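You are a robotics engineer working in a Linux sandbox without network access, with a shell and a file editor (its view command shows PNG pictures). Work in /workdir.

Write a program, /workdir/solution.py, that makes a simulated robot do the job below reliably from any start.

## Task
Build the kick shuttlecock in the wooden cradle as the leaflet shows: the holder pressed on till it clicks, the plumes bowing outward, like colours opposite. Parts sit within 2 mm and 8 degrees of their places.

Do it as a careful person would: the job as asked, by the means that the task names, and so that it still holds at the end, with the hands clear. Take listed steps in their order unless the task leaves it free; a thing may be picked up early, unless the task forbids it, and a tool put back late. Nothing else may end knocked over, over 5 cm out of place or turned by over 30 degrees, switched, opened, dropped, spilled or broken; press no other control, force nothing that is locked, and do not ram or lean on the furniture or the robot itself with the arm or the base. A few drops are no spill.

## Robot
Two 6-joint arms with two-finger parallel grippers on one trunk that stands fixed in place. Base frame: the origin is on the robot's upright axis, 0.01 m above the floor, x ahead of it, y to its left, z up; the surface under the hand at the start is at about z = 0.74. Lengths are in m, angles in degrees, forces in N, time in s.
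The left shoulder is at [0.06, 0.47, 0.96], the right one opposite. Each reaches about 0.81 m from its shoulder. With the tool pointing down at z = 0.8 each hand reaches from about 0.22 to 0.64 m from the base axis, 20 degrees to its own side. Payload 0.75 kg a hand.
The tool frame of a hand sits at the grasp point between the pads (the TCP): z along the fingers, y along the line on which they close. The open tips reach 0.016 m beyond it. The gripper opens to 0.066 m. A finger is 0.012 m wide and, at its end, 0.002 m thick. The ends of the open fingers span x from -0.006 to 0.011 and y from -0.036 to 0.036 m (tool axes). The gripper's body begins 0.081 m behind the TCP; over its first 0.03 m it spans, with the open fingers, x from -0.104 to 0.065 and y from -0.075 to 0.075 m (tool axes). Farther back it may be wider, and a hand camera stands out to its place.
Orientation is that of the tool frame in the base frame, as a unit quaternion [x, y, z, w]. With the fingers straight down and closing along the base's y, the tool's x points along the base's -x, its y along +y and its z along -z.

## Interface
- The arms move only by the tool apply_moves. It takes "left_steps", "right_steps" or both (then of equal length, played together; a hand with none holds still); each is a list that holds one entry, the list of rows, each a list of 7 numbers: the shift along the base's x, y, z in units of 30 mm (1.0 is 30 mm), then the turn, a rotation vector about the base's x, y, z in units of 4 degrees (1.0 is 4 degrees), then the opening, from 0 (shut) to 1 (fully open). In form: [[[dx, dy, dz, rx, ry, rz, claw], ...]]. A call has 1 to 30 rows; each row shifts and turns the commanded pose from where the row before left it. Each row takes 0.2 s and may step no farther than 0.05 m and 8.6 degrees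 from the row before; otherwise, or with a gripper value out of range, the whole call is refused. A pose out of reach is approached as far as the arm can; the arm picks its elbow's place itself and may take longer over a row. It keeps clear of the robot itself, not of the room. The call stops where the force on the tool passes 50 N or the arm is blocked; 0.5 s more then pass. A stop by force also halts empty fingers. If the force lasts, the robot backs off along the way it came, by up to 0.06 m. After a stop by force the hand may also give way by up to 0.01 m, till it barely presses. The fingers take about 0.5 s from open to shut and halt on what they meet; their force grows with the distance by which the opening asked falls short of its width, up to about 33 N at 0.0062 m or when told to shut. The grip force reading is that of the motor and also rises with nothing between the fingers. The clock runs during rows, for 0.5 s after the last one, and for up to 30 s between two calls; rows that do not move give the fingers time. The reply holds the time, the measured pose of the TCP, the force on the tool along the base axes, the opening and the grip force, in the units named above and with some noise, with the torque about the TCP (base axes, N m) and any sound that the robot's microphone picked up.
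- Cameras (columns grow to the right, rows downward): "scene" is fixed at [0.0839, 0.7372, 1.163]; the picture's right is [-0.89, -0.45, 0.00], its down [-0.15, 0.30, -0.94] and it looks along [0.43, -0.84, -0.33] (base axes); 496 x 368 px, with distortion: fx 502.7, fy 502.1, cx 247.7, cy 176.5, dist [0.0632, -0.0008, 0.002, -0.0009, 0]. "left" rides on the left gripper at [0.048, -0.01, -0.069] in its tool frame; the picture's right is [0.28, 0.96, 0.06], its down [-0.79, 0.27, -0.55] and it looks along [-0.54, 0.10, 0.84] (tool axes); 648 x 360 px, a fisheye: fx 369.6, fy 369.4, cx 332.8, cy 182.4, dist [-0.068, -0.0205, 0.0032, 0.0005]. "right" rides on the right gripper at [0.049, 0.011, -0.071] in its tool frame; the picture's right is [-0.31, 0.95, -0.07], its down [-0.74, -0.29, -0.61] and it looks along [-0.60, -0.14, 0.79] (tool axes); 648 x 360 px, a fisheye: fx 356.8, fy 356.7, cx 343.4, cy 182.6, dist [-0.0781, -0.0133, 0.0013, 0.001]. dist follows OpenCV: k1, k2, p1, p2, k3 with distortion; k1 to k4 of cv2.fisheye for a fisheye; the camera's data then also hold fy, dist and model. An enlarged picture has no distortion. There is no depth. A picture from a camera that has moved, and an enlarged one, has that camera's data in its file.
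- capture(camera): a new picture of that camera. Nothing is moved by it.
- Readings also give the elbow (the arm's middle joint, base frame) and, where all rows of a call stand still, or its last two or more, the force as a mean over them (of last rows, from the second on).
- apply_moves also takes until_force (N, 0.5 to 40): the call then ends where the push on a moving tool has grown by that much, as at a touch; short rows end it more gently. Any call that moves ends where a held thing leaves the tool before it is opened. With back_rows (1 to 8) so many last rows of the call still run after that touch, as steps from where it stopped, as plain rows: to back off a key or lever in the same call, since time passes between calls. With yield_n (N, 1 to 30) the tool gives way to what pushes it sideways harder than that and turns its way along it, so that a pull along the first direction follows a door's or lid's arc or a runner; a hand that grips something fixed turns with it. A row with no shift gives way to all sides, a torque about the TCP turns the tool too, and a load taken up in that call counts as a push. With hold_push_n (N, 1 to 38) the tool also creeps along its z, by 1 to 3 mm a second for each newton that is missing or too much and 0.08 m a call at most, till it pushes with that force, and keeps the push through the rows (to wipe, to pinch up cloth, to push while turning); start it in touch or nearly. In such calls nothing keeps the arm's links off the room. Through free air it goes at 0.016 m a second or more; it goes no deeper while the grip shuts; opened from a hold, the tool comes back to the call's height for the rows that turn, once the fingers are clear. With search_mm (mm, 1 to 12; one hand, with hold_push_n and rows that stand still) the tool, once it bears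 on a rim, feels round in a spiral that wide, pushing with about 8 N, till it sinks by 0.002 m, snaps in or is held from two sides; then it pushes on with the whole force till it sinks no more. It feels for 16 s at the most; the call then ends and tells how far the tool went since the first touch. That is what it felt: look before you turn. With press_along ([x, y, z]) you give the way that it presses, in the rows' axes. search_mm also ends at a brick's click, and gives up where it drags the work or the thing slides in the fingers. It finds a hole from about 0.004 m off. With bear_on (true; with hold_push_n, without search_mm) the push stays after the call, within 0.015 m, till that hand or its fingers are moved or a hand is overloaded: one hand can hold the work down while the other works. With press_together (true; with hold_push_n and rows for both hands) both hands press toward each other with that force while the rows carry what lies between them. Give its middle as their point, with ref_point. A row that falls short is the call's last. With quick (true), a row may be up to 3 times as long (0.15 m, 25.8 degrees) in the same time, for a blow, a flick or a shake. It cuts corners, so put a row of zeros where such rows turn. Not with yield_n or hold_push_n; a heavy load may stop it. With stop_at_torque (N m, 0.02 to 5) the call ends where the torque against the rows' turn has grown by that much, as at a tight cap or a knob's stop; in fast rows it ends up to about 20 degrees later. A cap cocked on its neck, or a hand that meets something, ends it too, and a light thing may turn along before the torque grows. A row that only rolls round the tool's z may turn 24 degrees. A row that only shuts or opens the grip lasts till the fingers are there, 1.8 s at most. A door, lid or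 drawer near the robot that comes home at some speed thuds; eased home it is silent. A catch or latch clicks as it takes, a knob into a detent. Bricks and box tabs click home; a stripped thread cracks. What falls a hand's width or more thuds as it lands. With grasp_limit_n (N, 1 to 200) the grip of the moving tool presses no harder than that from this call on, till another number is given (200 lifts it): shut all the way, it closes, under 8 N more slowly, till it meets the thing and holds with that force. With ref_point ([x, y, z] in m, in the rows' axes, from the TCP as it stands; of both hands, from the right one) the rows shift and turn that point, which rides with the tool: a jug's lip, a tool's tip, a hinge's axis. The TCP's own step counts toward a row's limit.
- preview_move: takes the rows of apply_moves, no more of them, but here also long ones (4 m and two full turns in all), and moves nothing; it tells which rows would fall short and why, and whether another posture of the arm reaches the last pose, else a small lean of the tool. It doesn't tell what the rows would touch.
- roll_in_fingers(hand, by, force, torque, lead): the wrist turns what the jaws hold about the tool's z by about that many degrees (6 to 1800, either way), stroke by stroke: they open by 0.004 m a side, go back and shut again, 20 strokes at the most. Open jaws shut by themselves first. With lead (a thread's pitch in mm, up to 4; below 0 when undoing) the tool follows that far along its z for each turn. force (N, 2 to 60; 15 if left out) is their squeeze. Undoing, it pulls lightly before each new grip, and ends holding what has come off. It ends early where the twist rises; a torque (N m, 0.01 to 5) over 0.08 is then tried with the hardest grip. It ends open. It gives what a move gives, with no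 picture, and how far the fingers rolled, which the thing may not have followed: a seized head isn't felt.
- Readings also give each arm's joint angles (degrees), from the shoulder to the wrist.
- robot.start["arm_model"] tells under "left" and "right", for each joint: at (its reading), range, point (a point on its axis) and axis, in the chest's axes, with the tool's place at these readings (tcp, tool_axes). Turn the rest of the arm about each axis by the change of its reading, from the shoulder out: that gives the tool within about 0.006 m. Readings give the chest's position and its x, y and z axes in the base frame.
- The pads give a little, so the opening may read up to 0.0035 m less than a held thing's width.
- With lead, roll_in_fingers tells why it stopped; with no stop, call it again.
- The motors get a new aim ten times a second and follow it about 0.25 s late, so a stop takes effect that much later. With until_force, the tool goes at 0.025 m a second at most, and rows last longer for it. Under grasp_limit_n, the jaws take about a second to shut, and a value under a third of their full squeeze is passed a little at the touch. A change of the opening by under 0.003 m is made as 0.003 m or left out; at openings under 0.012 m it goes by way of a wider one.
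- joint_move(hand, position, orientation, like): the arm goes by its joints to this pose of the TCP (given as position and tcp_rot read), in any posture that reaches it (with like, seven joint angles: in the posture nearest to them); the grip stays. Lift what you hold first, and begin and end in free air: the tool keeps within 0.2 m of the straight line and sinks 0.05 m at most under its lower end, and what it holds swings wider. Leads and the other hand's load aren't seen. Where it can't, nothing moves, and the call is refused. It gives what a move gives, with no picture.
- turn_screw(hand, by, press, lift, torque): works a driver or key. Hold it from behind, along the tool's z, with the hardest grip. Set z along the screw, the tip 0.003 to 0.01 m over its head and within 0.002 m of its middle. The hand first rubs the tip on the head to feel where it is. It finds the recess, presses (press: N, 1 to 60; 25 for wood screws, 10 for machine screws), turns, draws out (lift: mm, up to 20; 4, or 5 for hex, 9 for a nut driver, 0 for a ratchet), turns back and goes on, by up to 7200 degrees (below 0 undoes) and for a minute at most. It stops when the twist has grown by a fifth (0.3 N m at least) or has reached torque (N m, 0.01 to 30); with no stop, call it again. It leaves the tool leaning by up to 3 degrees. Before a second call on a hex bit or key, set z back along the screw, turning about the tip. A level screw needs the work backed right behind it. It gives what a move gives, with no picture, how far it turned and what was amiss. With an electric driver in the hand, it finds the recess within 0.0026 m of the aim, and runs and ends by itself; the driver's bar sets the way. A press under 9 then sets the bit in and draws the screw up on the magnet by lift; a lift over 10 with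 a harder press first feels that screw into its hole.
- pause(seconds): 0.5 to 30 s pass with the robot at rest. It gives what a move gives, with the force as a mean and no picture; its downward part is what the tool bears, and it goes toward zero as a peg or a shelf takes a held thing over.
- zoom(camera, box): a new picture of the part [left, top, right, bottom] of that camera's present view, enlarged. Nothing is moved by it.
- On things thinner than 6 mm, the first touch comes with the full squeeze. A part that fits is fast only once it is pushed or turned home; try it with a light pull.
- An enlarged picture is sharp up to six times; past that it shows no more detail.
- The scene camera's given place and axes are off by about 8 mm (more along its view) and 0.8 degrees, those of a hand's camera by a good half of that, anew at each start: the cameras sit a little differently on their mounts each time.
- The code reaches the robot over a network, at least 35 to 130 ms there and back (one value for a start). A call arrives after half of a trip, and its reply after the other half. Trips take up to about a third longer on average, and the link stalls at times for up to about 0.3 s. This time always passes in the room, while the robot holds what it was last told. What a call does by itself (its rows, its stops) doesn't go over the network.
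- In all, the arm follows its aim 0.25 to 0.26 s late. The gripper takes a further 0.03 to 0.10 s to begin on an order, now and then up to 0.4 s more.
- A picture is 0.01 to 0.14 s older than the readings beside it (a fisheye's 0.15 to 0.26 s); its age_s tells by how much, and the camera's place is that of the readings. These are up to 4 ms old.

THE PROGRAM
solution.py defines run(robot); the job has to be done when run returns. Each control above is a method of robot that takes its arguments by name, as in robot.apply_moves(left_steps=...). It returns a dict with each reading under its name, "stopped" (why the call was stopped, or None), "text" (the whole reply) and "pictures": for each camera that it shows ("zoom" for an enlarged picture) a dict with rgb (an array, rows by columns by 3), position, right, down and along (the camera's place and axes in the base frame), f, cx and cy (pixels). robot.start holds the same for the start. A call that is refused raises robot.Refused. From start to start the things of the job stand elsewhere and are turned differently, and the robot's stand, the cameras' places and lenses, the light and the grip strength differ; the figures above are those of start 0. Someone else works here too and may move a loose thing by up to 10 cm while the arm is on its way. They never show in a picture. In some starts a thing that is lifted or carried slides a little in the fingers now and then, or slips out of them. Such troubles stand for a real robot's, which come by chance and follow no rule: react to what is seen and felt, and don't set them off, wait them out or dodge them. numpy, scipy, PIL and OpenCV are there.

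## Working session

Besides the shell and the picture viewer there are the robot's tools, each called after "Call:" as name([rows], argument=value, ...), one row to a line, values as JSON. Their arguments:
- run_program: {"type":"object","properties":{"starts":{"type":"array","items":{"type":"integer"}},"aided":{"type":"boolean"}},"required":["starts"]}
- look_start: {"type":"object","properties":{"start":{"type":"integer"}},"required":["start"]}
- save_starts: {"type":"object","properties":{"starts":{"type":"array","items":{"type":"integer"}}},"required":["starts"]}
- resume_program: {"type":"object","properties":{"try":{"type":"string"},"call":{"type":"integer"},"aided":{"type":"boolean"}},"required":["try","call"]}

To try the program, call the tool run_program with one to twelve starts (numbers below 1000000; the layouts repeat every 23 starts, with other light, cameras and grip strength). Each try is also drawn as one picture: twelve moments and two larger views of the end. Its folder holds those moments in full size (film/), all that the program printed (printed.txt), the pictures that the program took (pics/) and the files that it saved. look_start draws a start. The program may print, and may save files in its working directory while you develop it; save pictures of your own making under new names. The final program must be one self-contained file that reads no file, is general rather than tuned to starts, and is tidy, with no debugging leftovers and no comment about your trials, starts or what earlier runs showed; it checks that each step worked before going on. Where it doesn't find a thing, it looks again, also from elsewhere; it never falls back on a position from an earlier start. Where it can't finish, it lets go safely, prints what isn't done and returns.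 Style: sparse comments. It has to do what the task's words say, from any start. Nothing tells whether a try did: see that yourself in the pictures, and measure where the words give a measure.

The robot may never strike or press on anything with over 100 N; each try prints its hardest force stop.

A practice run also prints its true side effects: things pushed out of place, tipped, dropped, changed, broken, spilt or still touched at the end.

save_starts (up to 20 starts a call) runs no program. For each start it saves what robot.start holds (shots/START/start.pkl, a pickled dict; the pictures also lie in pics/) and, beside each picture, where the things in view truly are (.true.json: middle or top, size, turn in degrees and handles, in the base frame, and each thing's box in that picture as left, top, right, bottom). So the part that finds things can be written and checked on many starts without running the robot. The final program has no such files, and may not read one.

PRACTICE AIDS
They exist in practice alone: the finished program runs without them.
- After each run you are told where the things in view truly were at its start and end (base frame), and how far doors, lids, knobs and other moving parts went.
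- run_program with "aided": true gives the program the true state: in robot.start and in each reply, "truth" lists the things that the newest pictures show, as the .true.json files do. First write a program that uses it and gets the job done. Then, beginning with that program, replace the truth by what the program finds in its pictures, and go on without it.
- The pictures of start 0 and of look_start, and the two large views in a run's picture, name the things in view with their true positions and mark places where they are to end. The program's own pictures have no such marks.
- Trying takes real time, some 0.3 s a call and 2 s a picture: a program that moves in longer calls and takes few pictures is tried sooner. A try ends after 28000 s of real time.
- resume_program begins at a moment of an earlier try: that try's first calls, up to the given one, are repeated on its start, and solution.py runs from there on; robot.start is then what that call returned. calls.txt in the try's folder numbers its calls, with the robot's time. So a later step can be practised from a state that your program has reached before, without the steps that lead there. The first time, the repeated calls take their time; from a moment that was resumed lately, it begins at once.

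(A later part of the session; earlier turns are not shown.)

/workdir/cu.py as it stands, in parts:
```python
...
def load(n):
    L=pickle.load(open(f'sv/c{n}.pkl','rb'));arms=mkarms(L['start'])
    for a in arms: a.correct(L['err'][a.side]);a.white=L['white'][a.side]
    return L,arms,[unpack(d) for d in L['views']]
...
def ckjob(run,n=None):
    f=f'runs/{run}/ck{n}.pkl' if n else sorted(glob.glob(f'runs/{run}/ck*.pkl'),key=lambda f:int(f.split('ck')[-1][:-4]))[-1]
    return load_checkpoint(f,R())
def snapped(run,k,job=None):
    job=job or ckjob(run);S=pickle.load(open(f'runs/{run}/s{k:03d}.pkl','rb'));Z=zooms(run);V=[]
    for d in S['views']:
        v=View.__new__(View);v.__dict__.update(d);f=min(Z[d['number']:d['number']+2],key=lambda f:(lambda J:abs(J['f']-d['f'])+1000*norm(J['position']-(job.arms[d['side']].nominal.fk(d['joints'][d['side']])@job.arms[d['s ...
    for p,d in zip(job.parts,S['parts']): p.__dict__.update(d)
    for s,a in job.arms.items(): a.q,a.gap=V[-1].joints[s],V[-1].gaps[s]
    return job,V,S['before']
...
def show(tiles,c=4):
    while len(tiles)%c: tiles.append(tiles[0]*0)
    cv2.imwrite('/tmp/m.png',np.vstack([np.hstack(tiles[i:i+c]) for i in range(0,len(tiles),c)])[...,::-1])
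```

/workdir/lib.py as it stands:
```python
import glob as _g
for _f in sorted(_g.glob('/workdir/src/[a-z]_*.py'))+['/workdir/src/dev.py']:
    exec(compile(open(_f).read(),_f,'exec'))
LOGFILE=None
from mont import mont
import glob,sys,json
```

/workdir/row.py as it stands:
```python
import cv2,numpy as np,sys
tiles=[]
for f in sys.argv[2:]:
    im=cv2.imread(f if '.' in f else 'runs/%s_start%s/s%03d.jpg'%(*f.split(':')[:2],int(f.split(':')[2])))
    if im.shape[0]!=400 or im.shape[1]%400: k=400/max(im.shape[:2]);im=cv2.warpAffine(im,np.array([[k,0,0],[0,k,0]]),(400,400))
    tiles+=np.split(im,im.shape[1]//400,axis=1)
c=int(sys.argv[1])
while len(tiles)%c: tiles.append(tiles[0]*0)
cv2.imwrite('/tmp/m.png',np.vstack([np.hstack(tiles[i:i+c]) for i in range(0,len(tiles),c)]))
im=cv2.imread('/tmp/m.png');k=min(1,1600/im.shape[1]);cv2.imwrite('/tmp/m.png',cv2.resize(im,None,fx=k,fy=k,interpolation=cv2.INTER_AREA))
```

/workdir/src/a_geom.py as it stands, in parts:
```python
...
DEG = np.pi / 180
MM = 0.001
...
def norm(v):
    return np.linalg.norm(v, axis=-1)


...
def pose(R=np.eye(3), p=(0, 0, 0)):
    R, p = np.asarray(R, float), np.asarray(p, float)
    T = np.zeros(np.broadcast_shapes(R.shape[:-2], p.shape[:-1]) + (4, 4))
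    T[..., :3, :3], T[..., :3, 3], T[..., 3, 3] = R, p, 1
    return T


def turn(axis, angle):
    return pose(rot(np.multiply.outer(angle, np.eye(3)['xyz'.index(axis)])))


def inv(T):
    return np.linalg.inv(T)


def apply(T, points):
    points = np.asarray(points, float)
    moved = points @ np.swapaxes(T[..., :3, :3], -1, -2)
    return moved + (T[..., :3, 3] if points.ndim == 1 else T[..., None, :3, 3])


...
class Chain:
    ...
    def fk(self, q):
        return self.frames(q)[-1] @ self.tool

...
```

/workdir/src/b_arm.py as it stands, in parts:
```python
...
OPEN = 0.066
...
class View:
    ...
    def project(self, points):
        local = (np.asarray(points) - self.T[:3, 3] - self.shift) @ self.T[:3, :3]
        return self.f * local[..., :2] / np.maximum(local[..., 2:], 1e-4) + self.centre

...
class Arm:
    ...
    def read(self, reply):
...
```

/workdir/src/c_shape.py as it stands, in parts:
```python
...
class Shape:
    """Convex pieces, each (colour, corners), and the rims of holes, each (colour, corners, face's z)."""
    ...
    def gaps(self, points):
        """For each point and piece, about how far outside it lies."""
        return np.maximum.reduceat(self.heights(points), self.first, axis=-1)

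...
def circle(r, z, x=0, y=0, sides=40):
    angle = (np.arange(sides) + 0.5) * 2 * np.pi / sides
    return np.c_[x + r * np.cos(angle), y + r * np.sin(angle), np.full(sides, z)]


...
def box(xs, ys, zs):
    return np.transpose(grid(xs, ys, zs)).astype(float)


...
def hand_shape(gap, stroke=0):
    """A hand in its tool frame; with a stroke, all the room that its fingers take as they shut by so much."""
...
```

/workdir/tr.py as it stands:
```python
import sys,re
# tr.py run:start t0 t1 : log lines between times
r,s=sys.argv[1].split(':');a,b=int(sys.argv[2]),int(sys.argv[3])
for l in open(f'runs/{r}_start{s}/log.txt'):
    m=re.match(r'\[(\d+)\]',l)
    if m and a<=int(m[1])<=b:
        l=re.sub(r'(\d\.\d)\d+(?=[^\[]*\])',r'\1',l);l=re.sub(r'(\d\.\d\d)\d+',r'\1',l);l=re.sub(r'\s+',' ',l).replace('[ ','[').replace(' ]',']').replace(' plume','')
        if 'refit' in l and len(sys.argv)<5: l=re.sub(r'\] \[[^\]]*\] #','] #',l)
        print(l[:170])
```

Call:
run_program(starts=[3,10,4,9,12,13,16,17,18,19])

```text
start 3: the program ran to its end; ended at 3065 s after 1458 calls; force stops 1, the hardest at 50 N; side effects: none; picture: runs/039_start3/film.png
truly, at the start (base frame, m): rubber foot middle [0.605, 0.056, 0.771], turned 151.0 degrees; steel washer middle [0.525, 0.198, 0.777], turned 40.0 degrees; red disc middle [0.584, 0.155, 0.778], turned -127.0 degrees; yellow disc middle [0.467, 0.243, 0.778], turned 36.0 degrees; pink plume middle [0.41, -0.059, 0.761], turned 63.0 degrees; green plume middle [0.655, -0.04, 0.761], turned -16.0 degrees; pink plume middle [0.308, 0.042, 0.761], turned 75.0 degrees; green plume middle [0.531, 0.031, 0.771], turned 43.0 degrees; feather holder middle [0.314, -0.025, 0.771], turned -96.0 degrees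; feather block middle [0.477, -0.024, 0.769], turned -103.0 degrees; folded red t-shirt middle [0.502, -0.322, 0.789], turned -102.0 degrees; folded red t-shirt middle [0.506, -0.318, 0.768], turned -105.0 degrees; peg board middle [0.53, 0.195, 0.77], turned -127.0 degrees; tension disc middle [0.597, 0.294, 0.777], turned 60.0 degrees
truly, at the end (base frame, m): rubber foot middle [0.494, 0.09, 0.783], turned -126.0 degrees; steel washer middle [0.494, 0.09, 0.781], turned 49.0 degrees; red disc middle [0.494, 0.09, 0.784], turned -117.0 degrees; yellow disc middle [0.494, 0.091, 0.787], turned 76.0 degrees; pink plume middle [0.502, 0.121, 0.863], turned 82.0 degrees; green plume middle [0.462, 0.095, 0.863], turned 172.0 degrees; pink plume middle [0.491, 0.059, 0.863], turned -98.0 degrees; green plume middle [0.526, 0.09, 0.863], turned -8.0 degrees; feather holder middle [0.494, 0.09, 0.801], turned -98.0 degrees; folded red t-shirt middle [0.502, -0.322, 0.789], turned -102.0 degrees; folded red t-shirt middle [0.506, -0.318, 0.768], turned -105.0 degrees; tension disc middle [0.627, 0.347, 0.777], turned 60.0 degrees; tension disc middle [0.597, 0.294, 0.777], turned 60.0 degrees
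Trouble: the left arm was stopped: stopped in row 2 (left hand): the force on the tool passed its limit at 50 N (the readings are from after the stop); the commanded pose is now the measured one
Trouble: the green plume is not where it was expected
Trouble: the feather holder is not where it was expected
Trouble: the feather holder has not stayed in its place
Trouble: the rubber foot is not where it was expected
Trouble: the rubber foot is not where it was expected
Trouble: the green plume is not where it was expected
The shuttlecock is built.

start 10: the program ran to its end; ended at 1190 s after 645 calls; force stops 0; side effects: kick block was pushed out of place; picture: runs/039_start10/film.png
truly, at the start (base frame, m): rubber foot middle [0.322, 0.13, 0.766], turned -163.0 degrees; steel washer middle [0.515, 0.136, 0.772], turned -93.0 degrees; red disc middle [0.443, 0.122, 0.772], turned 104.0 degrees; yellow disc middle [0.587, 0.149, 0.772], turned 108.0 degrees; pink plume middle [0.31, 0.006, 0.757], turned -163.0 degrees; green plume middle [0.576, -0.026, 0.757], turned 96.0 degrees; pink plume middle [0.512, -0.175, 0.756], turned -105.0 degrees; green plume middle [0.535, 0.001, 0.758], turned 77.0 degrees; feather holder middle [0.404, -0.044, 0.766], turned -122.0 degrees; feather block middle [0.546, -0.109, 0.764], turned -81.0 degrees; tension disc middle [0.501, 0.229, 0.773], turned 99.0 degrees; peg board middle [0.521, 0.136, 0.765], turned -79.0 degrees; tension disc middle [0.49, 0.295, 0.773], turned 99.0 degrees; tension buffer middle [0.573, 0.241, 0.767], turned 99.0 degrees; brass pillar middle [0.562, 0.307, 0.776], turned 99.0 degrees; parts board middle [0.572, 0.275, 0.766], turned -81.0 degrees
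truly, at the end (base frame, m): rubber foot middle [0.477, 0.003, 0.778], turned 122.0 degrees; steel washer middle [0.477, 0.003, 0.776], turned -50.0 degrees; red disc middle [0.477, 0.003, 0.778], turned 148.0 degrees; yellow disc middle [0.477, 0.003, 0.781], turned 91.0 degrees; pink plume middle [0.473, 0.034, 0.858], turned 103.0 degrees; green plume middle [0.445, -0.001, 0.857], turned -167.0 degrees; pink plume middle [0.482, -0.028, 0.858], turned -77.0 degrees; green plume middle [0.508, 0.01, 0.858], turned 13.0 degrees; feather holder middle [0.477, 0.003, 0.796], turned -167.0 degrees; tension disc middle [0.49, 0.295, 0.773], turned 99.0 degrees; brass pillar middle [0.562, 0.307, 0.776], turned 99.0 degrees; tension disc middle [0.501, 0.229, 0.773], turned 99.0 degrees; folded red t-shirt middle [0.667, -0.364, 0.783], turned -76.0 degrees; parts board middle [0.572, 0.275, 0.766], turned -81.0 degrees
The shuttlecock is built.

start 4: the program ran to its end; ended at 1505 s after 804 calls; force stops 0; side effects: kick block was pushed out of place; picture: runs/039_start4/film.png
truly, at the start (base frame, m): rubber foot middle [0.452, 0.09, 0.767], turned 102.0 degrees; steel washer middle [0.515, -0.004, 0.773], turned 50.0 degrees; red disc middle [0.586, -0.026, 0.774], turned -86.0 degrees; yellow disc middle [0.444, 0.015, 0.774], turned 61.0 degrees; pink plume middle [0.324, -0.008, 0.758], turned -44.0 degrees; green plume middle [0.345, 0.175, 0.758], turned -16.0 degrees; pink plume middle [0.496, -0.02, 0.763], turned 16.0 degrees; green plume middle [0.587, -0.042, 0.763], turned 32.0 degrees; feather holder middle [0.374, 0.054, 0.767], turned 7.0 degrees; feather block middle [0.409, -0.21, 0.784], turned -117.0 degrees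; tension disc middle [0.486, 0.195, 0.773], turned 41.0 degrees; tension buffer middle [0.53, 0.143, 0.767], turned 41.0 degrees; thread guide middle [0.578, 0.088, 0.791], turned 41.0 degrees; tension disc middle [0.533, 0.236, 0.773], turned 41.0 degrees; peg board middle [0.521, -0.007, 0.766], turned -106.0 degrees; parts board middle [0.557, 0.16, 0.766], turned -139.0 degrees
truly, at the end (base frame, m): rubber foot middle [0.408, -0.061, 0.779], turned 41.0 degrees; red disc middle [0.408, -0.061, 0.78], turned -40.0 degrees; yellow disc middle [0.408, -0.061, 0.783], turned 122.0 degrees; pink plume middle [0.42, -0.031, 0.86], turned 76.0 degrees; green plume middle [0.44, -0.068, 0.86], turned -14.0 degrees; pink plume middle [0.404, -0.093, 0.86], turned -104.0 degrees; green plume middle [0.378, -0.052, 0.86], turned 166.0 degrees; feather holder middle [0.408, -0.061, 0.797], turned 76.0 degrees; folded red t-shirt middle [0.411, -0.474, 0.784], turned -103.0 degrees; folded red t-shirt middle [0.415, -0.471, 0.764], turned -105.0 degrees; tension disc middle [0.533, 0.236, 0.773], turned 41.0 degrees
Trouble: the pink plume is not where it was expected
Trouble: the green plume is not where it was expected
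Trouble: the green plume is not where it was expected
The shuttlecock is built.

start 9: the program ran to its end; ended at 1374 s after 723 calls; force stops 0; side effects: none; picture: runs/039_start9/film.png
truly, at the start (base frame, m): 
truly, at the end (base frame, m): rubber foot middle [0.48, 0.021, 0.782], turned -67.0 degrees; steel washer middle [0.48, 0.02, 0.78], turned -104.0 degrees; red disc middle [0.48, 0.02, 0.782], turned -171.0 degrees; yellow disc middle [0.48, 0.021, 0.785], turned -150.0 degrees; pink plume middle [0.485, 0.051, 0.859], turned 90.0 degrees; green plume middle [0.511, 0.023, 0.859], turned -1.0 degrees; pink plume middle [0.483, -0.01, 0.859], turned -91.0 degrees; green plume middle [0.449, 0.025, 0.859], turned 180.0 degrees; feather holder middle [0.48, 0.021, 0.799], turned 0.0 degrees; folded red t-shirt middle [0.564, -0.384, 0.788], turned -91.0 degrees; folded red t-shirt middle [0.567, -0.38, 0.767], turned -94.0 degrees; tension disc middle [0.543, 0.263, 0.776], turned 115.0 degrees; brass pillar middle [0.603, 0.292, 0.779], turned 115.0 degrees
Trouble: the pink plume is not where it was expected
The shuttlecock is built.

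start 12: the program ran to its end; ended at 1152 s after 648 calls; force stops 0; side effects: none; picture: runs/039_start12/film.png
truly, at the start (base frame, m): rubber foot middle [0.315, -0.045, 0.766], turned -138.0 degrees; steel washer middle [0.512, -0.002, 0.772], turned -100.0 degrees; red disc middle [0.438, 0.017, 0.773], turned 71.0 degrees; yellow disc middle [0.585, -0.022, 0.773], turned 88.0 degrees; pink plume middle [0.654, -0.255, 0.759], turned -174.0 degrees; green plume middle [0.31, -0.217, 0.755], turned -172.0 degrees; pink plume middle [0.433, -0.07, 0.764], turned -36.0 degrees; green plume middle [0.598, -0.308, 0.757], turned -113.0 degrees; feather holder middle [0.28, 0.054, 0.766], turned -108.0 degrees; peg board middle [0.517, -0.004, 0.765], turned -105.0 degrees; tension disc middle [0.607, 0.099, 0.772], turned 70.0 degrees; feather block middle [0.513, -0.233, 0.764], turned -98.0 degrees; tension disc middle [0.629, 0.159, 0.772], turned 70.0 degrees; tension buffer middle [0.672, 0.075, 0.766], turned 70.0 degrees; brass pillar middle [0.694, 0.135, 0.775], turned 70.0 degrees; parts board middle [0.688, 0.103, 0.765], turned -110.0 degrees
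truly, at the end (base frame, m): rubber foot middle [0.465, -0.126, 0.779], turned -166.0 degrees; steel washer middle [0.465, -0.126, 0.777], turned -48.0 degrees; red disc middle [0.465, -0.126, 0.779], turned 95.0 degrees; yellow disc middle [0.465, -0.125, 0.782], turned 156.0 degrees; pink plume middle [0.462, -0.159, 0.861], turned -96.0 degrees; green plume middle [0.497, -0.133, 0.861], turned -6.0 degrees; pink plume middle [0.469, -0.093, 0.861], turned 84.0 degrees; green plume middle [0.432, -0.127, 0.861], turned 174.0 degrees; feather holder middle [0.465, -0.126, 0.797], turned -96.0 degrees; folded red t-shirt middle [0.508, -0.536, 0.783], turned -97.0 degrees; folded red t-shirt middle [0.511, -0.532, 0.762], turned -100.0 degrees; feather block middle [0.513, -0.233, 0.764], turned -98.0 degrees
The shuttlecock is built.

start 13: the program ran to its end; ended at 1233 s after 640 calls; force stops 1, the hardest at 50 N; side effects: none; picture: runs/039_start13/film.png
truly, at the start (base frame, m): rubber foot middle [0.648, 0.093, 0.761], turned 148.0 degrees; steel washer middle [0.493, 0.182, 0.767], turned -63.0 degrees; red disc middle [0.424, 0.171, 0.767], turned -73.0 degrees; yellow disc middle [0.562, 0.193, 0.767], turned -95.0 degrees; pink plume middle [0.323, -0.095, 0.753], turned 164.0 degrees; green plume middle [0.492, -0.117, 0.753], turned 60.0 degrees; pink plume middle [0.394, 0.048, 0.763], turned -82.0 degrees; green plume middle [0.55, 0.038, 0.761], turned 39.0 degrees; feather holder middle [0.289, 0.122, 0.761], turned 97.0 degrees; tension disc middle [0.531, 0.291, 0.769], turned 99.0 degrees; peg board middle [0.499, 0.183, 0.76], turned -81.0 degrees; tension disc middle [0.521, 0.356, 0.769], turned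 99.0 degrees; tension buffer middle [0.602, 0.302, 0.762], turned 99.0 degrees; brass pillar middle [0.592, 0.367, 0.772], turned 99.0 degrees; parts board middle [0.602, 0.335, 0.761], turned -81.0 degrees; thread guide middle [0.678, 0.314, 0.787], turned 99.0 degrees
truly, at the end (base frame, m): rubber foot middle [0.476, 0.039, 0.772], turned 178.0 degrees; steel washer middle [0.476, 0.039, 0.77], turned -91.0 degrees; red disc middle [0.476, 0.039, 0.773], turned -29.0 degrees; yellow disc middle [0.476, 0.039, 0.775], turned -60.0 degrees; pink plume middle [0.481, 0.009, 0.847], turned -88.0 degrees; green plume middle [0.506, 0.04, 0.847], turned 2.0 degrees; pink plume middle [0.475, 0.069, 0.848], turned 92.0 degrees; green plume middle [0.446, 0.034, 0.847], turned -178.0 degrees; feather holder middle [0.476, 0.039, 0.789], turned -178.0 degrees; tension disc middle [0.521, 0.356, 0.769], turned 99.0 degrees; folded red t-shirt middle [0.584, -0.359, 0.779], turned -88.0 degrees; brass pillar middle [0.592, 0.367, 0.772], turned 99.0 degrees; tension disc middle [0.531, 0.291, 0.769], turned 99.0 degrees; folded red t-shirt middle [0.587, -0.355, 0.758], turned -90.0 degrees; parts board middle [0.602, 0.335, 0.761], turned -81.0 degrees; tension buffer middle [0.602, 0.302, 0.762], turned 99.0 degrees
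Trouble: the left arm was stopped: stopped in row 11 (left hand): the force on the tool passed its limit at 50 N (the readings are from after the stop); the commanded pose is now the measured one
The shuttlecock is built.

start 16: the program ran to its end; ended at 1366 s after 790 calls; force stops 0; side effects: none; picture: runs/039_start16/film.png
truly, at the start (base frame, m): rubber foot middle [0.443, -0.315, 0.769], turned -172.0 degrees; steel washer middle [0.481, 0.028, 0.775], turned -85.0 degrees; red disc middle [0.551, 0.01, 0.775], turned 96.0 degrees; yellow disc middle [0.411, 0.045, 0.775], turned 72.0 degrees; pink plume middle [0.28, -0.23, 0.76], turned 14.0 degrees; green plume middle [0.63, -0.278, 0.76], turned -73.0 degrees; pink plume middle [0.552, -0.128, 0.76], turned 158.0 degrees; green plume middle [0.415, -0.104, 0.76], turned -57.0 degrees; feather holder middle [0.305, -0.039, 0.769], turned 40.0 degrees; peg board middle [0.487, 0.026, 0.768], turned -104.0 degrees; feather block middle [0.474, -0.248, 0.767], turned -94.0 degrees; tension disc middle [0.594, 0.105, 0.774], turned 69.0 degrees; tension disc middle [0.616, 0.16, 0.774], turned 69.0 degrees; folded red t-shirt middle [0.5, -0.546, 0.787], turned -98.0 degrees; tension buffer middle [0.655, 0.081, 0.77], turned 69.0 degrees; folded red t-shirt middle [0.504, -0.543, 0.766], turned -101.0 degrees
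truly, at the end (base frame, m): rubber foot middle [0.464, -0.136, 0.781], turned 177.0 degrees; steel washer middle [0.464, -0.136, 0.779], turned -137.0 degrees; red disc middle [0.464, -0.136, 0.781], turned 20.0 degrees; yellow disc middle [0.464, -0.136, 0.784], turned 113.0 degrees; pink plume middle [0.466, -0.104, 0.859], turned 84.0 degrees; green plume middle [0.433, -0.132, 0.859], turned 174.0 degrees; pink plume middle [0.462, -0.167, 0.859], turned -96.0 degrees; green plume middle [0.494, -0.143, 0.859], turned -6.0 degrees; feather holder middle [0.464, -0.136, 0.798], turned -6.0 degrees; folded red t-shirt middle [0.5, -0.546, 0.787], turned -98.0 degrees; folded red t-shirt middle [0.504, -0.543, 0.766], turned -101.0 degrees; feather block middle [0.473, -0.247, 0.767], turned -94.0 degrees
Trouble: the green plume is not in its place
Trouble: the green plume does not go in
The shuttlecock is built.

start 17: the program ran to its end; ended at 1307 s after 718 calls; force stops 0; side effects: none; picture: runs/039_start17/film.png
truly, at the start (base frame, m): rubber foot middle [0.47, 0.096, 0.773], turned -154.0 degrees; steel washer middle [0.445, -0.044, 0.779], turned 97.0 degrees; red disc middle [0.519, -0.051, 0.78], turned 79.0 degrees; yellow disc middle [0.371, -0.037, 0.78], turned 98.0 degrees; pink plume middle [0.344, -0.238, 0.77], turned 27.0 degrees; green plume middle [0.61, -0.098, 0.763], turned 166.0 degrees; pink plume middle [0.435, -0.165, 0.766], turned 13.0 degrees; green plume middle [0.632, -0.288, 0.765], turned 158.0 degrees; feather holder middle [0.417, -0.098, 0.773], turned 35.0 degrees; feather block middle [0.434, -0.278, 0.771], turned -90.0 degrees; peg board middle [0.452, -0.044, 0.772], turned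 -95.0 degrees; tension disc middle [0.562, 0.055, 0.779], turned 71.0 degrees; tension disc middle [0.582, 0.112, 0.779], turned 71.0 degrees; tension buffer middle [0.624, 0.034, 0.773], turned 71.0 degrees; brass pillar middle [0.644, 0.09, 0.783], turned 71.0 degrees; parts board middle [0.639, 0.06, 0.772], turned -109.0 degrees
truly, at the end (base frame, m): rubber foot middle [0.492, -0.153, 0.786], turned 116.0 degrees; steel washer middle [0.492, -0.152, 0.784], turned 89.0 degrees; red disc middle [0.493, -0.153, 0.786], turned 129.0 degrees; yellow disc middle [0.493, -0.153, 0.789], turned 138.0 degrees; pink plume middle [0.481, -0.187, 0.866], turned -98.0 degrees; green plume middle [0.457, -0.152, 0.866], turned 172.0 degrees; pink plume middle [0.491, -0.123, 0.869], turned 82.0 degrees; green plume middle [0.52, -0.164, 0.869], turned -8.0 degrees; feather holder middle [0.492, -0.153, 0.805], turned -8.0 degrees; folded red t-shirt middle [0.515, -0.564, 0.791], turned -100.0 degrees; folded red t-shirt middle [0.518, -0.561, 0.77], turned -103.0 degrees; feather block middle [0.434, -0.278, 0.771], turned -90.0 degrees
The shuttlecock is built.

start 18: the program crashed; ended at 2526 s after 1181 calls; force stops 0; side effects: kick holder is still touched; picture: runs/039_start18/film.png
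truly, at the start (base frame, m): rubber foot middle [0.35, 0.349, 0.755], turned -147.0 degrees; steel washer middle [0.43, 0.289, 0.76], turned 102.0 degrees; red disc middle [0.365, 0.282, 0.76], turned -61.0 degrees; yellow disc middle [0.497, 0.297, 0.76], turned 87.0 degrees; pink plume middle [0.511, 0.162, 0.745], turned 157.0 degrees; green plume middle [0.639, 0.126, 0.745], turned 137.0 degrees; pink plume middle [0.381, -0.042, 0.745], turned 71.0 degrees; green plume middle [0.393, 0.085, 0.745], turned 71.0 degrees; feather holder middle [0.259, 0.066, 0.754], turned 86.0 degrees; tension disc middle [0.472, 0.398, 0.764], turned 96.0 degrees; feather block middle [0.47, 0.03, 0.753], turned -83.0 degrees; tension disc middle [0.466, 0.466, 0.764], turned 96.0 degrees; peg board middle [0.436, 0.29, 0.754], turned -84.0 degrees; tension buffer middle [0.547, 0.405, 0.757], turned 96.0 degrees; brass pillar middle [0.54, 0.474, 0.766], turned 96.0 degrees; parts board middle [0.549, 0.44, 0.756], turned -84.0 degrees
truly, at the end (base frame, m): rubber foot middle [0.572, 0.171, 0.759], turned 10.0 degrees; steel washer middle [0.572, 0.17, 0.759], turned 18.0 degrees; red disc middle [0.572, 0.173, 0.759], turned -165.0 degrees; yellow disc middle [0.571, 0.175, 0.758], turned 163.0 degrees; pink plume middle [0.541, 0.291, 0.744], turned 110.0 degrees; green plume middle [0.571, 0.258, 0.748], turned 24.0 degrees; pink plume middle [0.579, 0.251, 0.762], turned 23.0 degrees; green plume middle [0.543, 0.246, 0.763], turned 177.0 degrees; feather holder middle [0.57, 0.189, 0.755], turned 21.0 degrees; peg board middle [0.436, 0.29, 0.753], turned -84.0 degrees; feather block middle [0.47, 0.03, 0.753], turned -83.0 degrees; tension buffer middle [0.547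, 0.405, 0.757], turned 96.0 degrees; thread guide middle [0.628, 0.413, 0.783], turned 96.0 degrees; tension disc middle [0.472, 0.398, 0.764], turned 96.0 degrees; parts board middle [0.549, 0.44, 0.756], turned -84.0 degrees; leaflet middle [0.86, 0.209, 0.877], turned -72.0 degrees
Trouble: the feather holder has not stayed in its place
Trouble: the rubber foot is not where it was expected
Trouble: the rubber foot is not where it was expected
Trouble: the red disc is not to be seen
Trouble: the rubber foot is not where it was expected
Trouble: the left arm was stopped: stopped in row 9 (left hand): the held thing left the tool; the commanded pose is now the measured one
Trouble: the rubber foot is not where it was expected
Trouble: the rubber foot is not where it was expected
Trouble: the rubber foot is not where it was expected
Trouble: the left arm was stopped: stopped in row 3 (left hand): the held thing left the tool; the commanded pose is now the measured one
Traceback (most recent call last):
  File "solution.py", line 1917, in run
    while not works(job.build, failures[len(job.seated())] % 3 > 0):
              ~~~~~^^^^^^^^^^^^^^^^^^^^^^^^^^^^^^^^^^^^^^^^^^^^^^^^
  File "solution.py", line 1908, in works
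    action(*arguments)
    ~~~~~~^^^^^^^^^^^^
  File "solution.py", line 1888, in build
    self.mount(self.due())
    ~~~~~~~~~~^^^^^^^^^^^^
  File "solution.py", line 1858, in mount
    self.pick(part, *picks[part])
    ~~~~~~~~~^^^^^^^^^^^^^^^^^^^^
  File "solution.py", line 1641, in pick
    self.close_on(arm, part, grasp)
    ~~~~~~~~~~~~~^^^^^^^^^^^^^^^^^^
  File "solution.py", line 1597, in close_on
    arm.settle(goal, PINCH, within * MM, 5)
    ~~~~~~~~~~^^^^^^^^^^^^^^^^^^^^^^^^^^^^^
  File "solution.py", line 387, in settle
    self.glide(goal)
    ~~~~~~~~~~^^^^^^
  File "solution.py", line 361, in glide
    return self.play([self.nominal.fk(q - self.sag(q) + lead) for q in path], **options)
           ~~~~~~~~~^^^^^^^^^^^^^^^^^^^^^^^^^^^^^^^^^^^^^^^^^^^^^^^^^^^^^^^^^^^^^^^^^^^^
  File "solution.py", line 308, in play
    reply = self.robot.apply_moves(**{self.side + '_steps': [rows]}, **options)
  File "solution.py", line 1980, in call
    if time.time() - _T0 > LIMIT: raise KeyError('dev time limit')
                                  ^^^^^^^^^^^^^^^^^^^^^^^^^^^^^^^^
KeyError: 'dev time limit'

start 19: the program ran to its end; ended at 1198 s after 683 calls; force stops 0; side effects: none; picture: runs/039_start19/film.png
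truly, at the start (base frame, m): rubber foot middle [0.547, -0.073, 0.769], turned -28.0 degrees; steel washer middle [0.464, 0.004, 0.775], turned 86.0 degrees; red disc middle [0.535, -0.001, 0.776], turned -108.0 degrees; yellow disc middle [0.395, 0.007, 0.776], turned -101.0 degrees; pink plume middle [0.301, -0.028, 0.76], turned -16.0 degrees; green plume middle [0.414, -0.179, 0.761], turned 71.0 degrees; pink plume middle [0.637, -0.151, 0.76], turned -81.0 degrees; green plume middle [0.449, -0.053, 0.77], turned -139.0 degrees; feather holder middle [0.395, -0.059, 0.769], turned -167.0 degrees; tension disc middle [0.521, 0.145, 0.775], turned 98.0 degrees; tension disc middle [0.529, 0.086, 0.775], turned 98.0 degrees; peg board middle [0.471, 0.003, 0.768], turned -93.0 degrees; brass pillar middle [0.586, 0.155, 0.78], turned 98.0 degrees; tension buffer middle [0.594, 0.095, 0.77], turned 98.0 degrees; parts board middle [0.594, 0.126, 0.768], turned -82.0 degrees; thread guide middle [0.664, 0.105, 0.792], turned 98.0 degrees
truly, at the end (base frame, m): rubber foot middle [0.457, -0.123, 0.781], turned 19.0 degrees; steel washer middle [0.457, -0.123, 0.779], turned 98.0 degrees; red disc middle [0.457, -0.123, 0.781], turned -52.0 degrees; yellow disc middle [0.457, -0.123, 0.784], turned -106.0 degrees; pink plume middle [0.454, -0.093, 0.857], turned 88.0 degrees; green plume middle [0.426, -0.119, 0.857], turned 178.0 degrees; pink plume middle [0.456, -0.154, 0.857], turned -92.0 degrees; green plume middle [0.487, -0.128, 0.857], turned -2.0 degrees; feather holder middle [0.457, -0.123, 0.798], turned 88.0 degrees; folded red t-shirt middle [0.535, -0.528, 0.787], turned -92.0 degrees; folded red t-shirt middle [0.538, -0.524, 0.767], turned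 -95.0 degrees; spool seat middle [0.605, 0.581, 0.762], turned 138.0 degrees; feather block middle [0.513, -0.245, 0.767], turned -92.0 degrees
The shuttlecock is built.
```

```bash
cd /workdir; ls runs/039_start10/film runs/039_start4/film | head -40; python - <<'E'
import cv2,glob,numpy as np
rows=[]
for n in (10,4):
    F=sorted(glob.glob(f'runs/039_start{n}/film/*.png'))
    ims=[cv2.resize(cv2.imread(f),(400,297)) for f in F[:12]]
    rows+= [np.hstack(ims[i:i+4]) for i in (0,4,8)]
    cv2.imwrite(f'/tmp/f{n}.png',np.vstack(rows[-3:]))
E
```

```text
runs/039_start10/film:
00_0s.png
01_44s.png
02_72s.png
03_145s.png
04_219s.png
05_277s.png
06_386s.png
07_479s.png
08_674s.png
09_930s.png
10_1031s.png
11_1190s.png

runs/039_start4/film:
00_0s.png
01_43s.png
02_84s.png
03_161s.png
04_233s.png
05_328s.png
06_509s.png
07_731s.png
08_951s.png
09_1117s.png
10_1314s.png
11_1505s.png
```

View /tmp/f10.png

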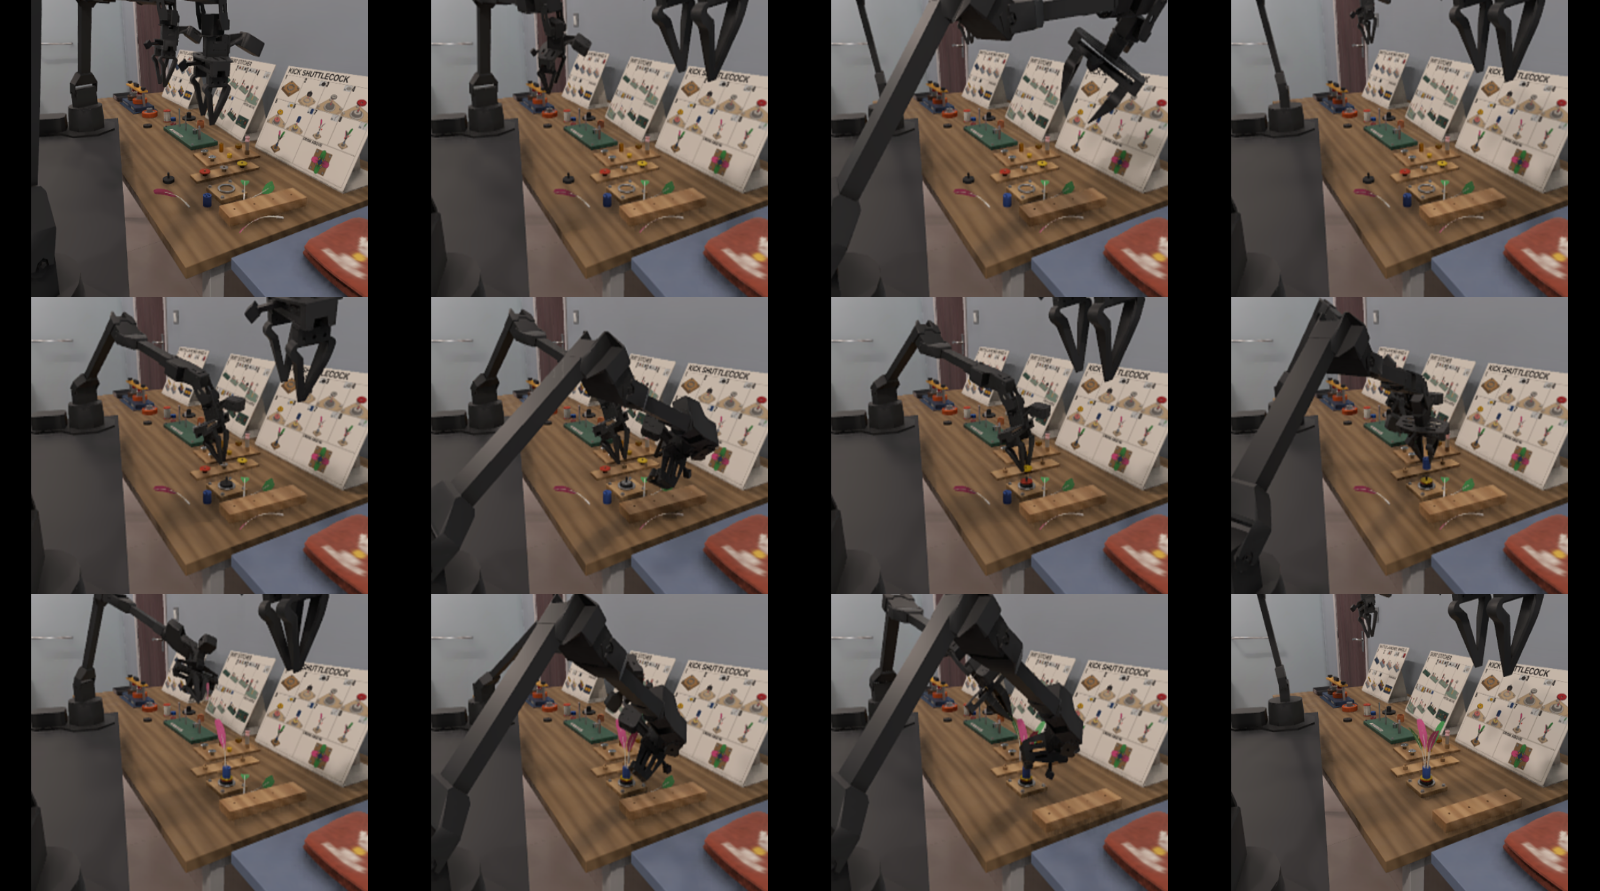

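```bash
cd /workdir; awk '$5>925 && $5<1035 && $5!="None"{print $3}' runs/039_start10/times.txt | sed -n '1p;$p'; grep -n "pick green" runs/039_start10/log.txt; T=$(grep "pick green" runs/039_start10/log.txt | tail -1 | sed 's/^\[\([0-9]*\).*/\1/'); python tr.py 039:10 $T $((T+80)); grep "pick\|TROUBLE" runs/039_start4/log.txt | cut -c1-150 | tail -10
```

```text
1232.8
1348.9
215:[1112] pick green plume right 5.705 0.013 [ 0.23  0.   29.51] [ 0.04  0.72 -0.69] [ 32.27  57.08  63.81  55.06  46.46 -67.52]
253:[1284] pick green plume right 14.139 0.028 [ 3.18  0.   52.91] [ 0.27  0.5  -0.83] [ 35.67  59.36  54.26  22.13  39.85 -46.24]
[1284] pick green right 14.13 0.02 [3.1 0. 52.9] [0.2 0.5 -0.8] [35.6 59.3 54.2 22.1 39.8 -46.2] 
[1294] close green 0.78 226 [-1.1 -0.5 -0.8 -0.8 -0.3 0.2] #111 
[1297] close green 0.77 168 [-1.0 -0.7 -1.4 -0.7 -0.5 0.1] #112 
[1300] close green 0.77 156 [-1.5 -0.1 -1.2 -1.3 -0.8 0.1] #113 
[1303] close green 0.76 151 [-1. -0.6 -1.1 -1.0 -0.5 0.3] #114 
[1309] refit green 0.80 87 0 [] #115 
[1309] hold 2.2 [2.0 -0.1 3.7 0.2 -3.3 -0.8] pinch [2.7 0.8 52.5] 
[1309] direct or taken inf 2.92 
[1309] handover 1.20 [20.9 18.0 99.2 58.8 67.7 -75.1] [49.8 37.1 80.2 108.1 35.1 -112.6] [0.4 -0.1 0.9] [27.3 0. 108.8] 
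[1319] refit green 0.73 195 0 [] #116 
[1319] hold 2.2 [-0.0 -0.4 0.1 0.9 1.1 -0.9] pinch [2.6 1.8 52.4] 
[1320] close green 0.70 110 [0.4 0.3 0.1 -0.0 -0.1 -0.0] #117 
[1323] close green 0.74 125 [0.1 0.6 0.1 0.3 0.4 -0.2] #118 
[1325] close green 0.72 103 [0.1 0.6 0.1 0.4 0.6 -0.0] #119 
[1327] close green 0.72 103 [0.2 0.7 -0.0 0.5 0.7 0.0] #120 
[1333] refit green 0.74 259 0 [] #121 
[1333] hold 0.5 [-1.6 -5.0 -2.3 3.3 -0.4 -0.6] pinch [28.3 -0.2 108.0] 
[1333] direct or taken 0.05 4.46 
[1333] CHECKPOINT 568 held green 
[1349] refit green 0.73 369 0 [0.7 0.6 0.7 0.7] #122 
[1349] off [-17.2 -0.2 34.6 0.7 -0.0 -0.4] [0.7 -2.1 0.8] [29.0 -1.2 108.9] 
[1349] insert green left 0.05 [63.6 32.7 73.1 -41.5 48.0 -6.3] [28.3 44.3 79.1 66.9 57.3 -108.2] 
[1353] refit green 0.72 385 0 [0.7 0.5 0.7 0.6] #123 
[1353] off [0.4 0.1 24.0 -0. 0.1 0.7] [-4.1 7.2 0.1] [28.8 -0.4 108.6] 
[1362] refit green 0.77 606 0 [0.7 0.5 0.7 0.6] #124 
[1362] off [0.4 0.0 24.0 -0.0 0.1 0.6] [-4.1 7.2 0.1] [28.7 -0.4 108.6] 
[683] pick feather holder right 0.421 0.035 [ 0.   -0.   17.48] [ 0.21  0.27 -0.94] [62.03 50.93 64.76 -8.03 43.22 13.39]
[820] pick pink plume right 0.981 0.013 [ 1.85 -0.   45.24] [ 0.03  0.45 -0.89] [ 58.93  41.06  88.61  23.69  28.   -17.58]
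[887] pick pink plume left 3.327 0.013 [ 0.23  0.   29.82] [ 0.06 -0.41 -0.91] [ 42.69  52.95  62.82  22.94  46.78 -38.01]
[897] TROUBLE the pink plume is not where it was expected build>mount>pick>close_on
[976] pick pink plume left 3.941 0.013 [ 0.    0.   11.31] [ 0.04 -0.37 -0.93] [ 42.42  50.12  68.84  22.09  46.12 139.61]
[1140] pick green plume left 3.464 0.013 [ 1.85 -0.   45.24] [-0.48 -0.08 -0.87] [ 33.38  38.96  94.41  23.73  70.44 -72.13]
[1362] pick green plume left 6.194 0.013 [ 0.23  0.   29.82] [ 0.37 -0.59 -0.72] [ 40.97  59.34  58.11  32.21  22.82 -32.57]
[1370] TROUBLE the green plume is not where it was expected build>mount>pick>close_on
[1440] pick green plume right 6.298 0.013 [ 1.85  0.   45.24] [ 0.17  0.65 -0.74] [33.54 56.49 63.99 46.46 36.26 32.95]
[1535] TROUBLE the green plume is not where it was expected build>mount>insert>step>measure
```

View /tmp/f4.png

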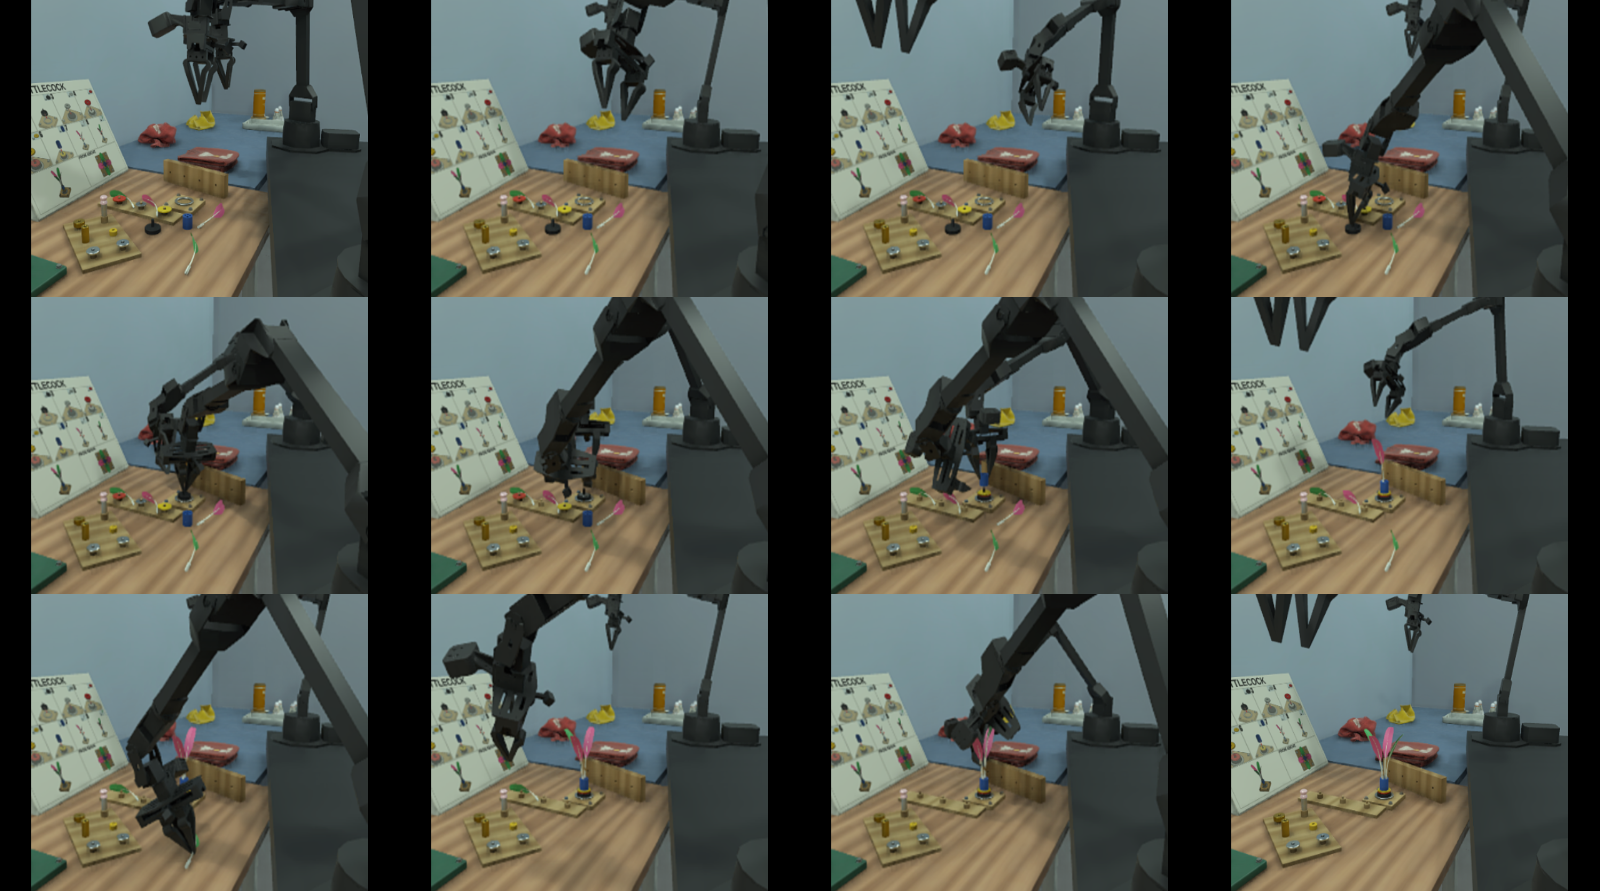

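```bash
cd /workdir; cat > t48.py <<'E'
exec(open('cu.py').read())
def moves(run):
    out=[]
    with open(f'runs/{run}/moves.pkl','rb') as f:
        while True:
            try: out.append(pickle.load(f))
            except EOFError: return out
for run,c,yaw,size,t0,t1 in (('039_start4',(0.409,-0.21,0.784),-117,(22,245,61),100,235),('039_start10',(0.546,-0.109,0.764),-81,(61,245,22),925,1035)):
    job=ckjob(run);T=pose(p=c)@turn('z',yaw*DEG);P=apply(T,box(*[np.linspace(-s/2,s/2,int(s/3)) for s in size])*MM)
    tm={int(l.split()[0]):l.split()[4] for l in open(f'runs/{run}/times.txt')}
    print(run,end=' ')
    for m in moves(run):
        t=float(tm[m['n']]);a=job.arms[m['side']]
        if t0<t<t1:
            q=np.linspace(m['q0'],m['q'],40 if m['kind']=='follow' else 3);H=hand_shape(0.03 if m['kind']!='follow' else OPEN)
            d=[H.gaps(apply(inv(X),P)).min()/MM for X in a.chain.fk(q)]
            if min(d)<40: print(f"[{m['n']} {t:.0f} {m['side'][0]} {m['kind']} {min(d):.0f} {d[-1]:.0f}]",end=' ')
    print()
    tiles=[]
    for n in sorted(int(f.split('ck')[-1][:-4]) for f in glob.glob(f'runs/{run}/ck*.pkl'))[::len(glob.glob(f'runs/{run}/ck*.pkl'))-1]:
        j=ckjob(run,n);R_=j.room;s=R_[(abs(R_[:,2]-j.table-size[2]*MM)<.004)&(norm(R_[:,:2]-c[:2])<.2)&(R_[:,1]<c[1]+.08)];print(n,s.mean(0).round(3)*1000,len(s))
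E
OMP_NUM_THREADS=1 python t48.py; python row.py 5 039:10:111 039:10:112 039:10:113 039:10:114 039:10:115
```

```text
039_start4 [69 175 r follow 32 32] [76 186 r follow -1 -1] [116 226 r follow -9 1] 
50 [nan nan nan] 0
803 [ 353. -169.  815.] 189
039_start10 [511 930 r follow 10 30] [530 961 r grip 35 35] [531 965 r follow 26 27] [533 968 r glide 7 7] [534 969 r creep 7 7] [535 970 r creep 7 8] [537 972 r glide 5 5] [538 973 r creep 5 6] [539 974 r creep 6 6] [540 975 r creep 5 5] [541 976 r creep 5 5] [543 978 r creep 5 6] [544 978 r creep 4 4] [545 980 r creep 4 5] [546 981 r creep 4 4] [548 982 r creep 3 3] [549 983 r grip 3 4] [550 986 r glide 4 23] [552 991 r follow 18 117] 
50 [ 559. -114.  777.] 3424
644 [ 579. -158.  776.] 3424/workdir/t48.py:21: RuntimeWarning: Mean of empty slice.
  j=ckjob(run,n);R_=j.room;s=R_[(abs(R_[:,2]-j.table-size[2]*MM)<.004)&(norm(R_[:,:2]-c[:2])<.2)&(R_[:,1]<c[1]+.08)];print(n,s.mean(0).round(3)*1000,len(s))
numpy/_core/_methods.py:136: RuntimeWarning: invalid value encountered in divide
  ret = um.true_divide(
```

View /tmp/m.png

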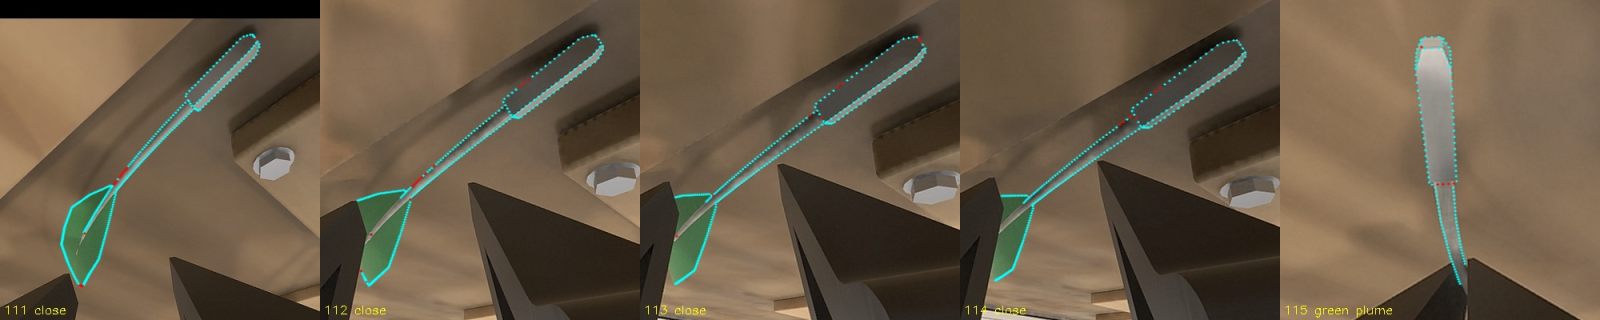

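```bash
cd /workdir; sed -n '550,556p;568,573p' runs/039_start10/calls.txt | cut -c1-150; cat > t49.py <<'E'
exec(open('cu.py').read())
run='039_start10';job=ckjob(run);tiles=[]
T=pose(p=(0.546,-0.109,0.766))@turn('z',-81*DEG);B=Shape([('wood',box((-30.5,30.5),(-122,122),(-11,11)))],spacing=4)
for k in (110,114,115,116,121,122):
    _,V,_=snapped(run,k,job)
    for v in V[-2:]:
        im=v.rgb.copy()
        for q in v.project(apply(T,B.points)): cv2.circle(im,tuple(int(x) for x in q.clip(-1e5,1e5)),3,(0,255,255),-1)
        im=cv2.resize(im,(300,300));cv2.putText(im,f'{k}{v.side[0]}',(4,290),0,.6,(255,255,0));tiles.append(im)
show(tiles,5)
E
OMP_NUM_THREADS=1 python t49.py
```

```text
550 986.1 s apply_moves
551 986.2 s zoom
552 990.8 s apply_moves
553 997.2 s apply_moves
554 997.3 s zoom
555 997.5 s zoom
556 997.7 s zoom
568 1011.6 s zoom
569 1016.8 s apply_moves
570 1022.3 s apply_moves
571 1024.0 s apply_moves
572 1031.2 s apply_moves
573 1031.3 s zoom
```

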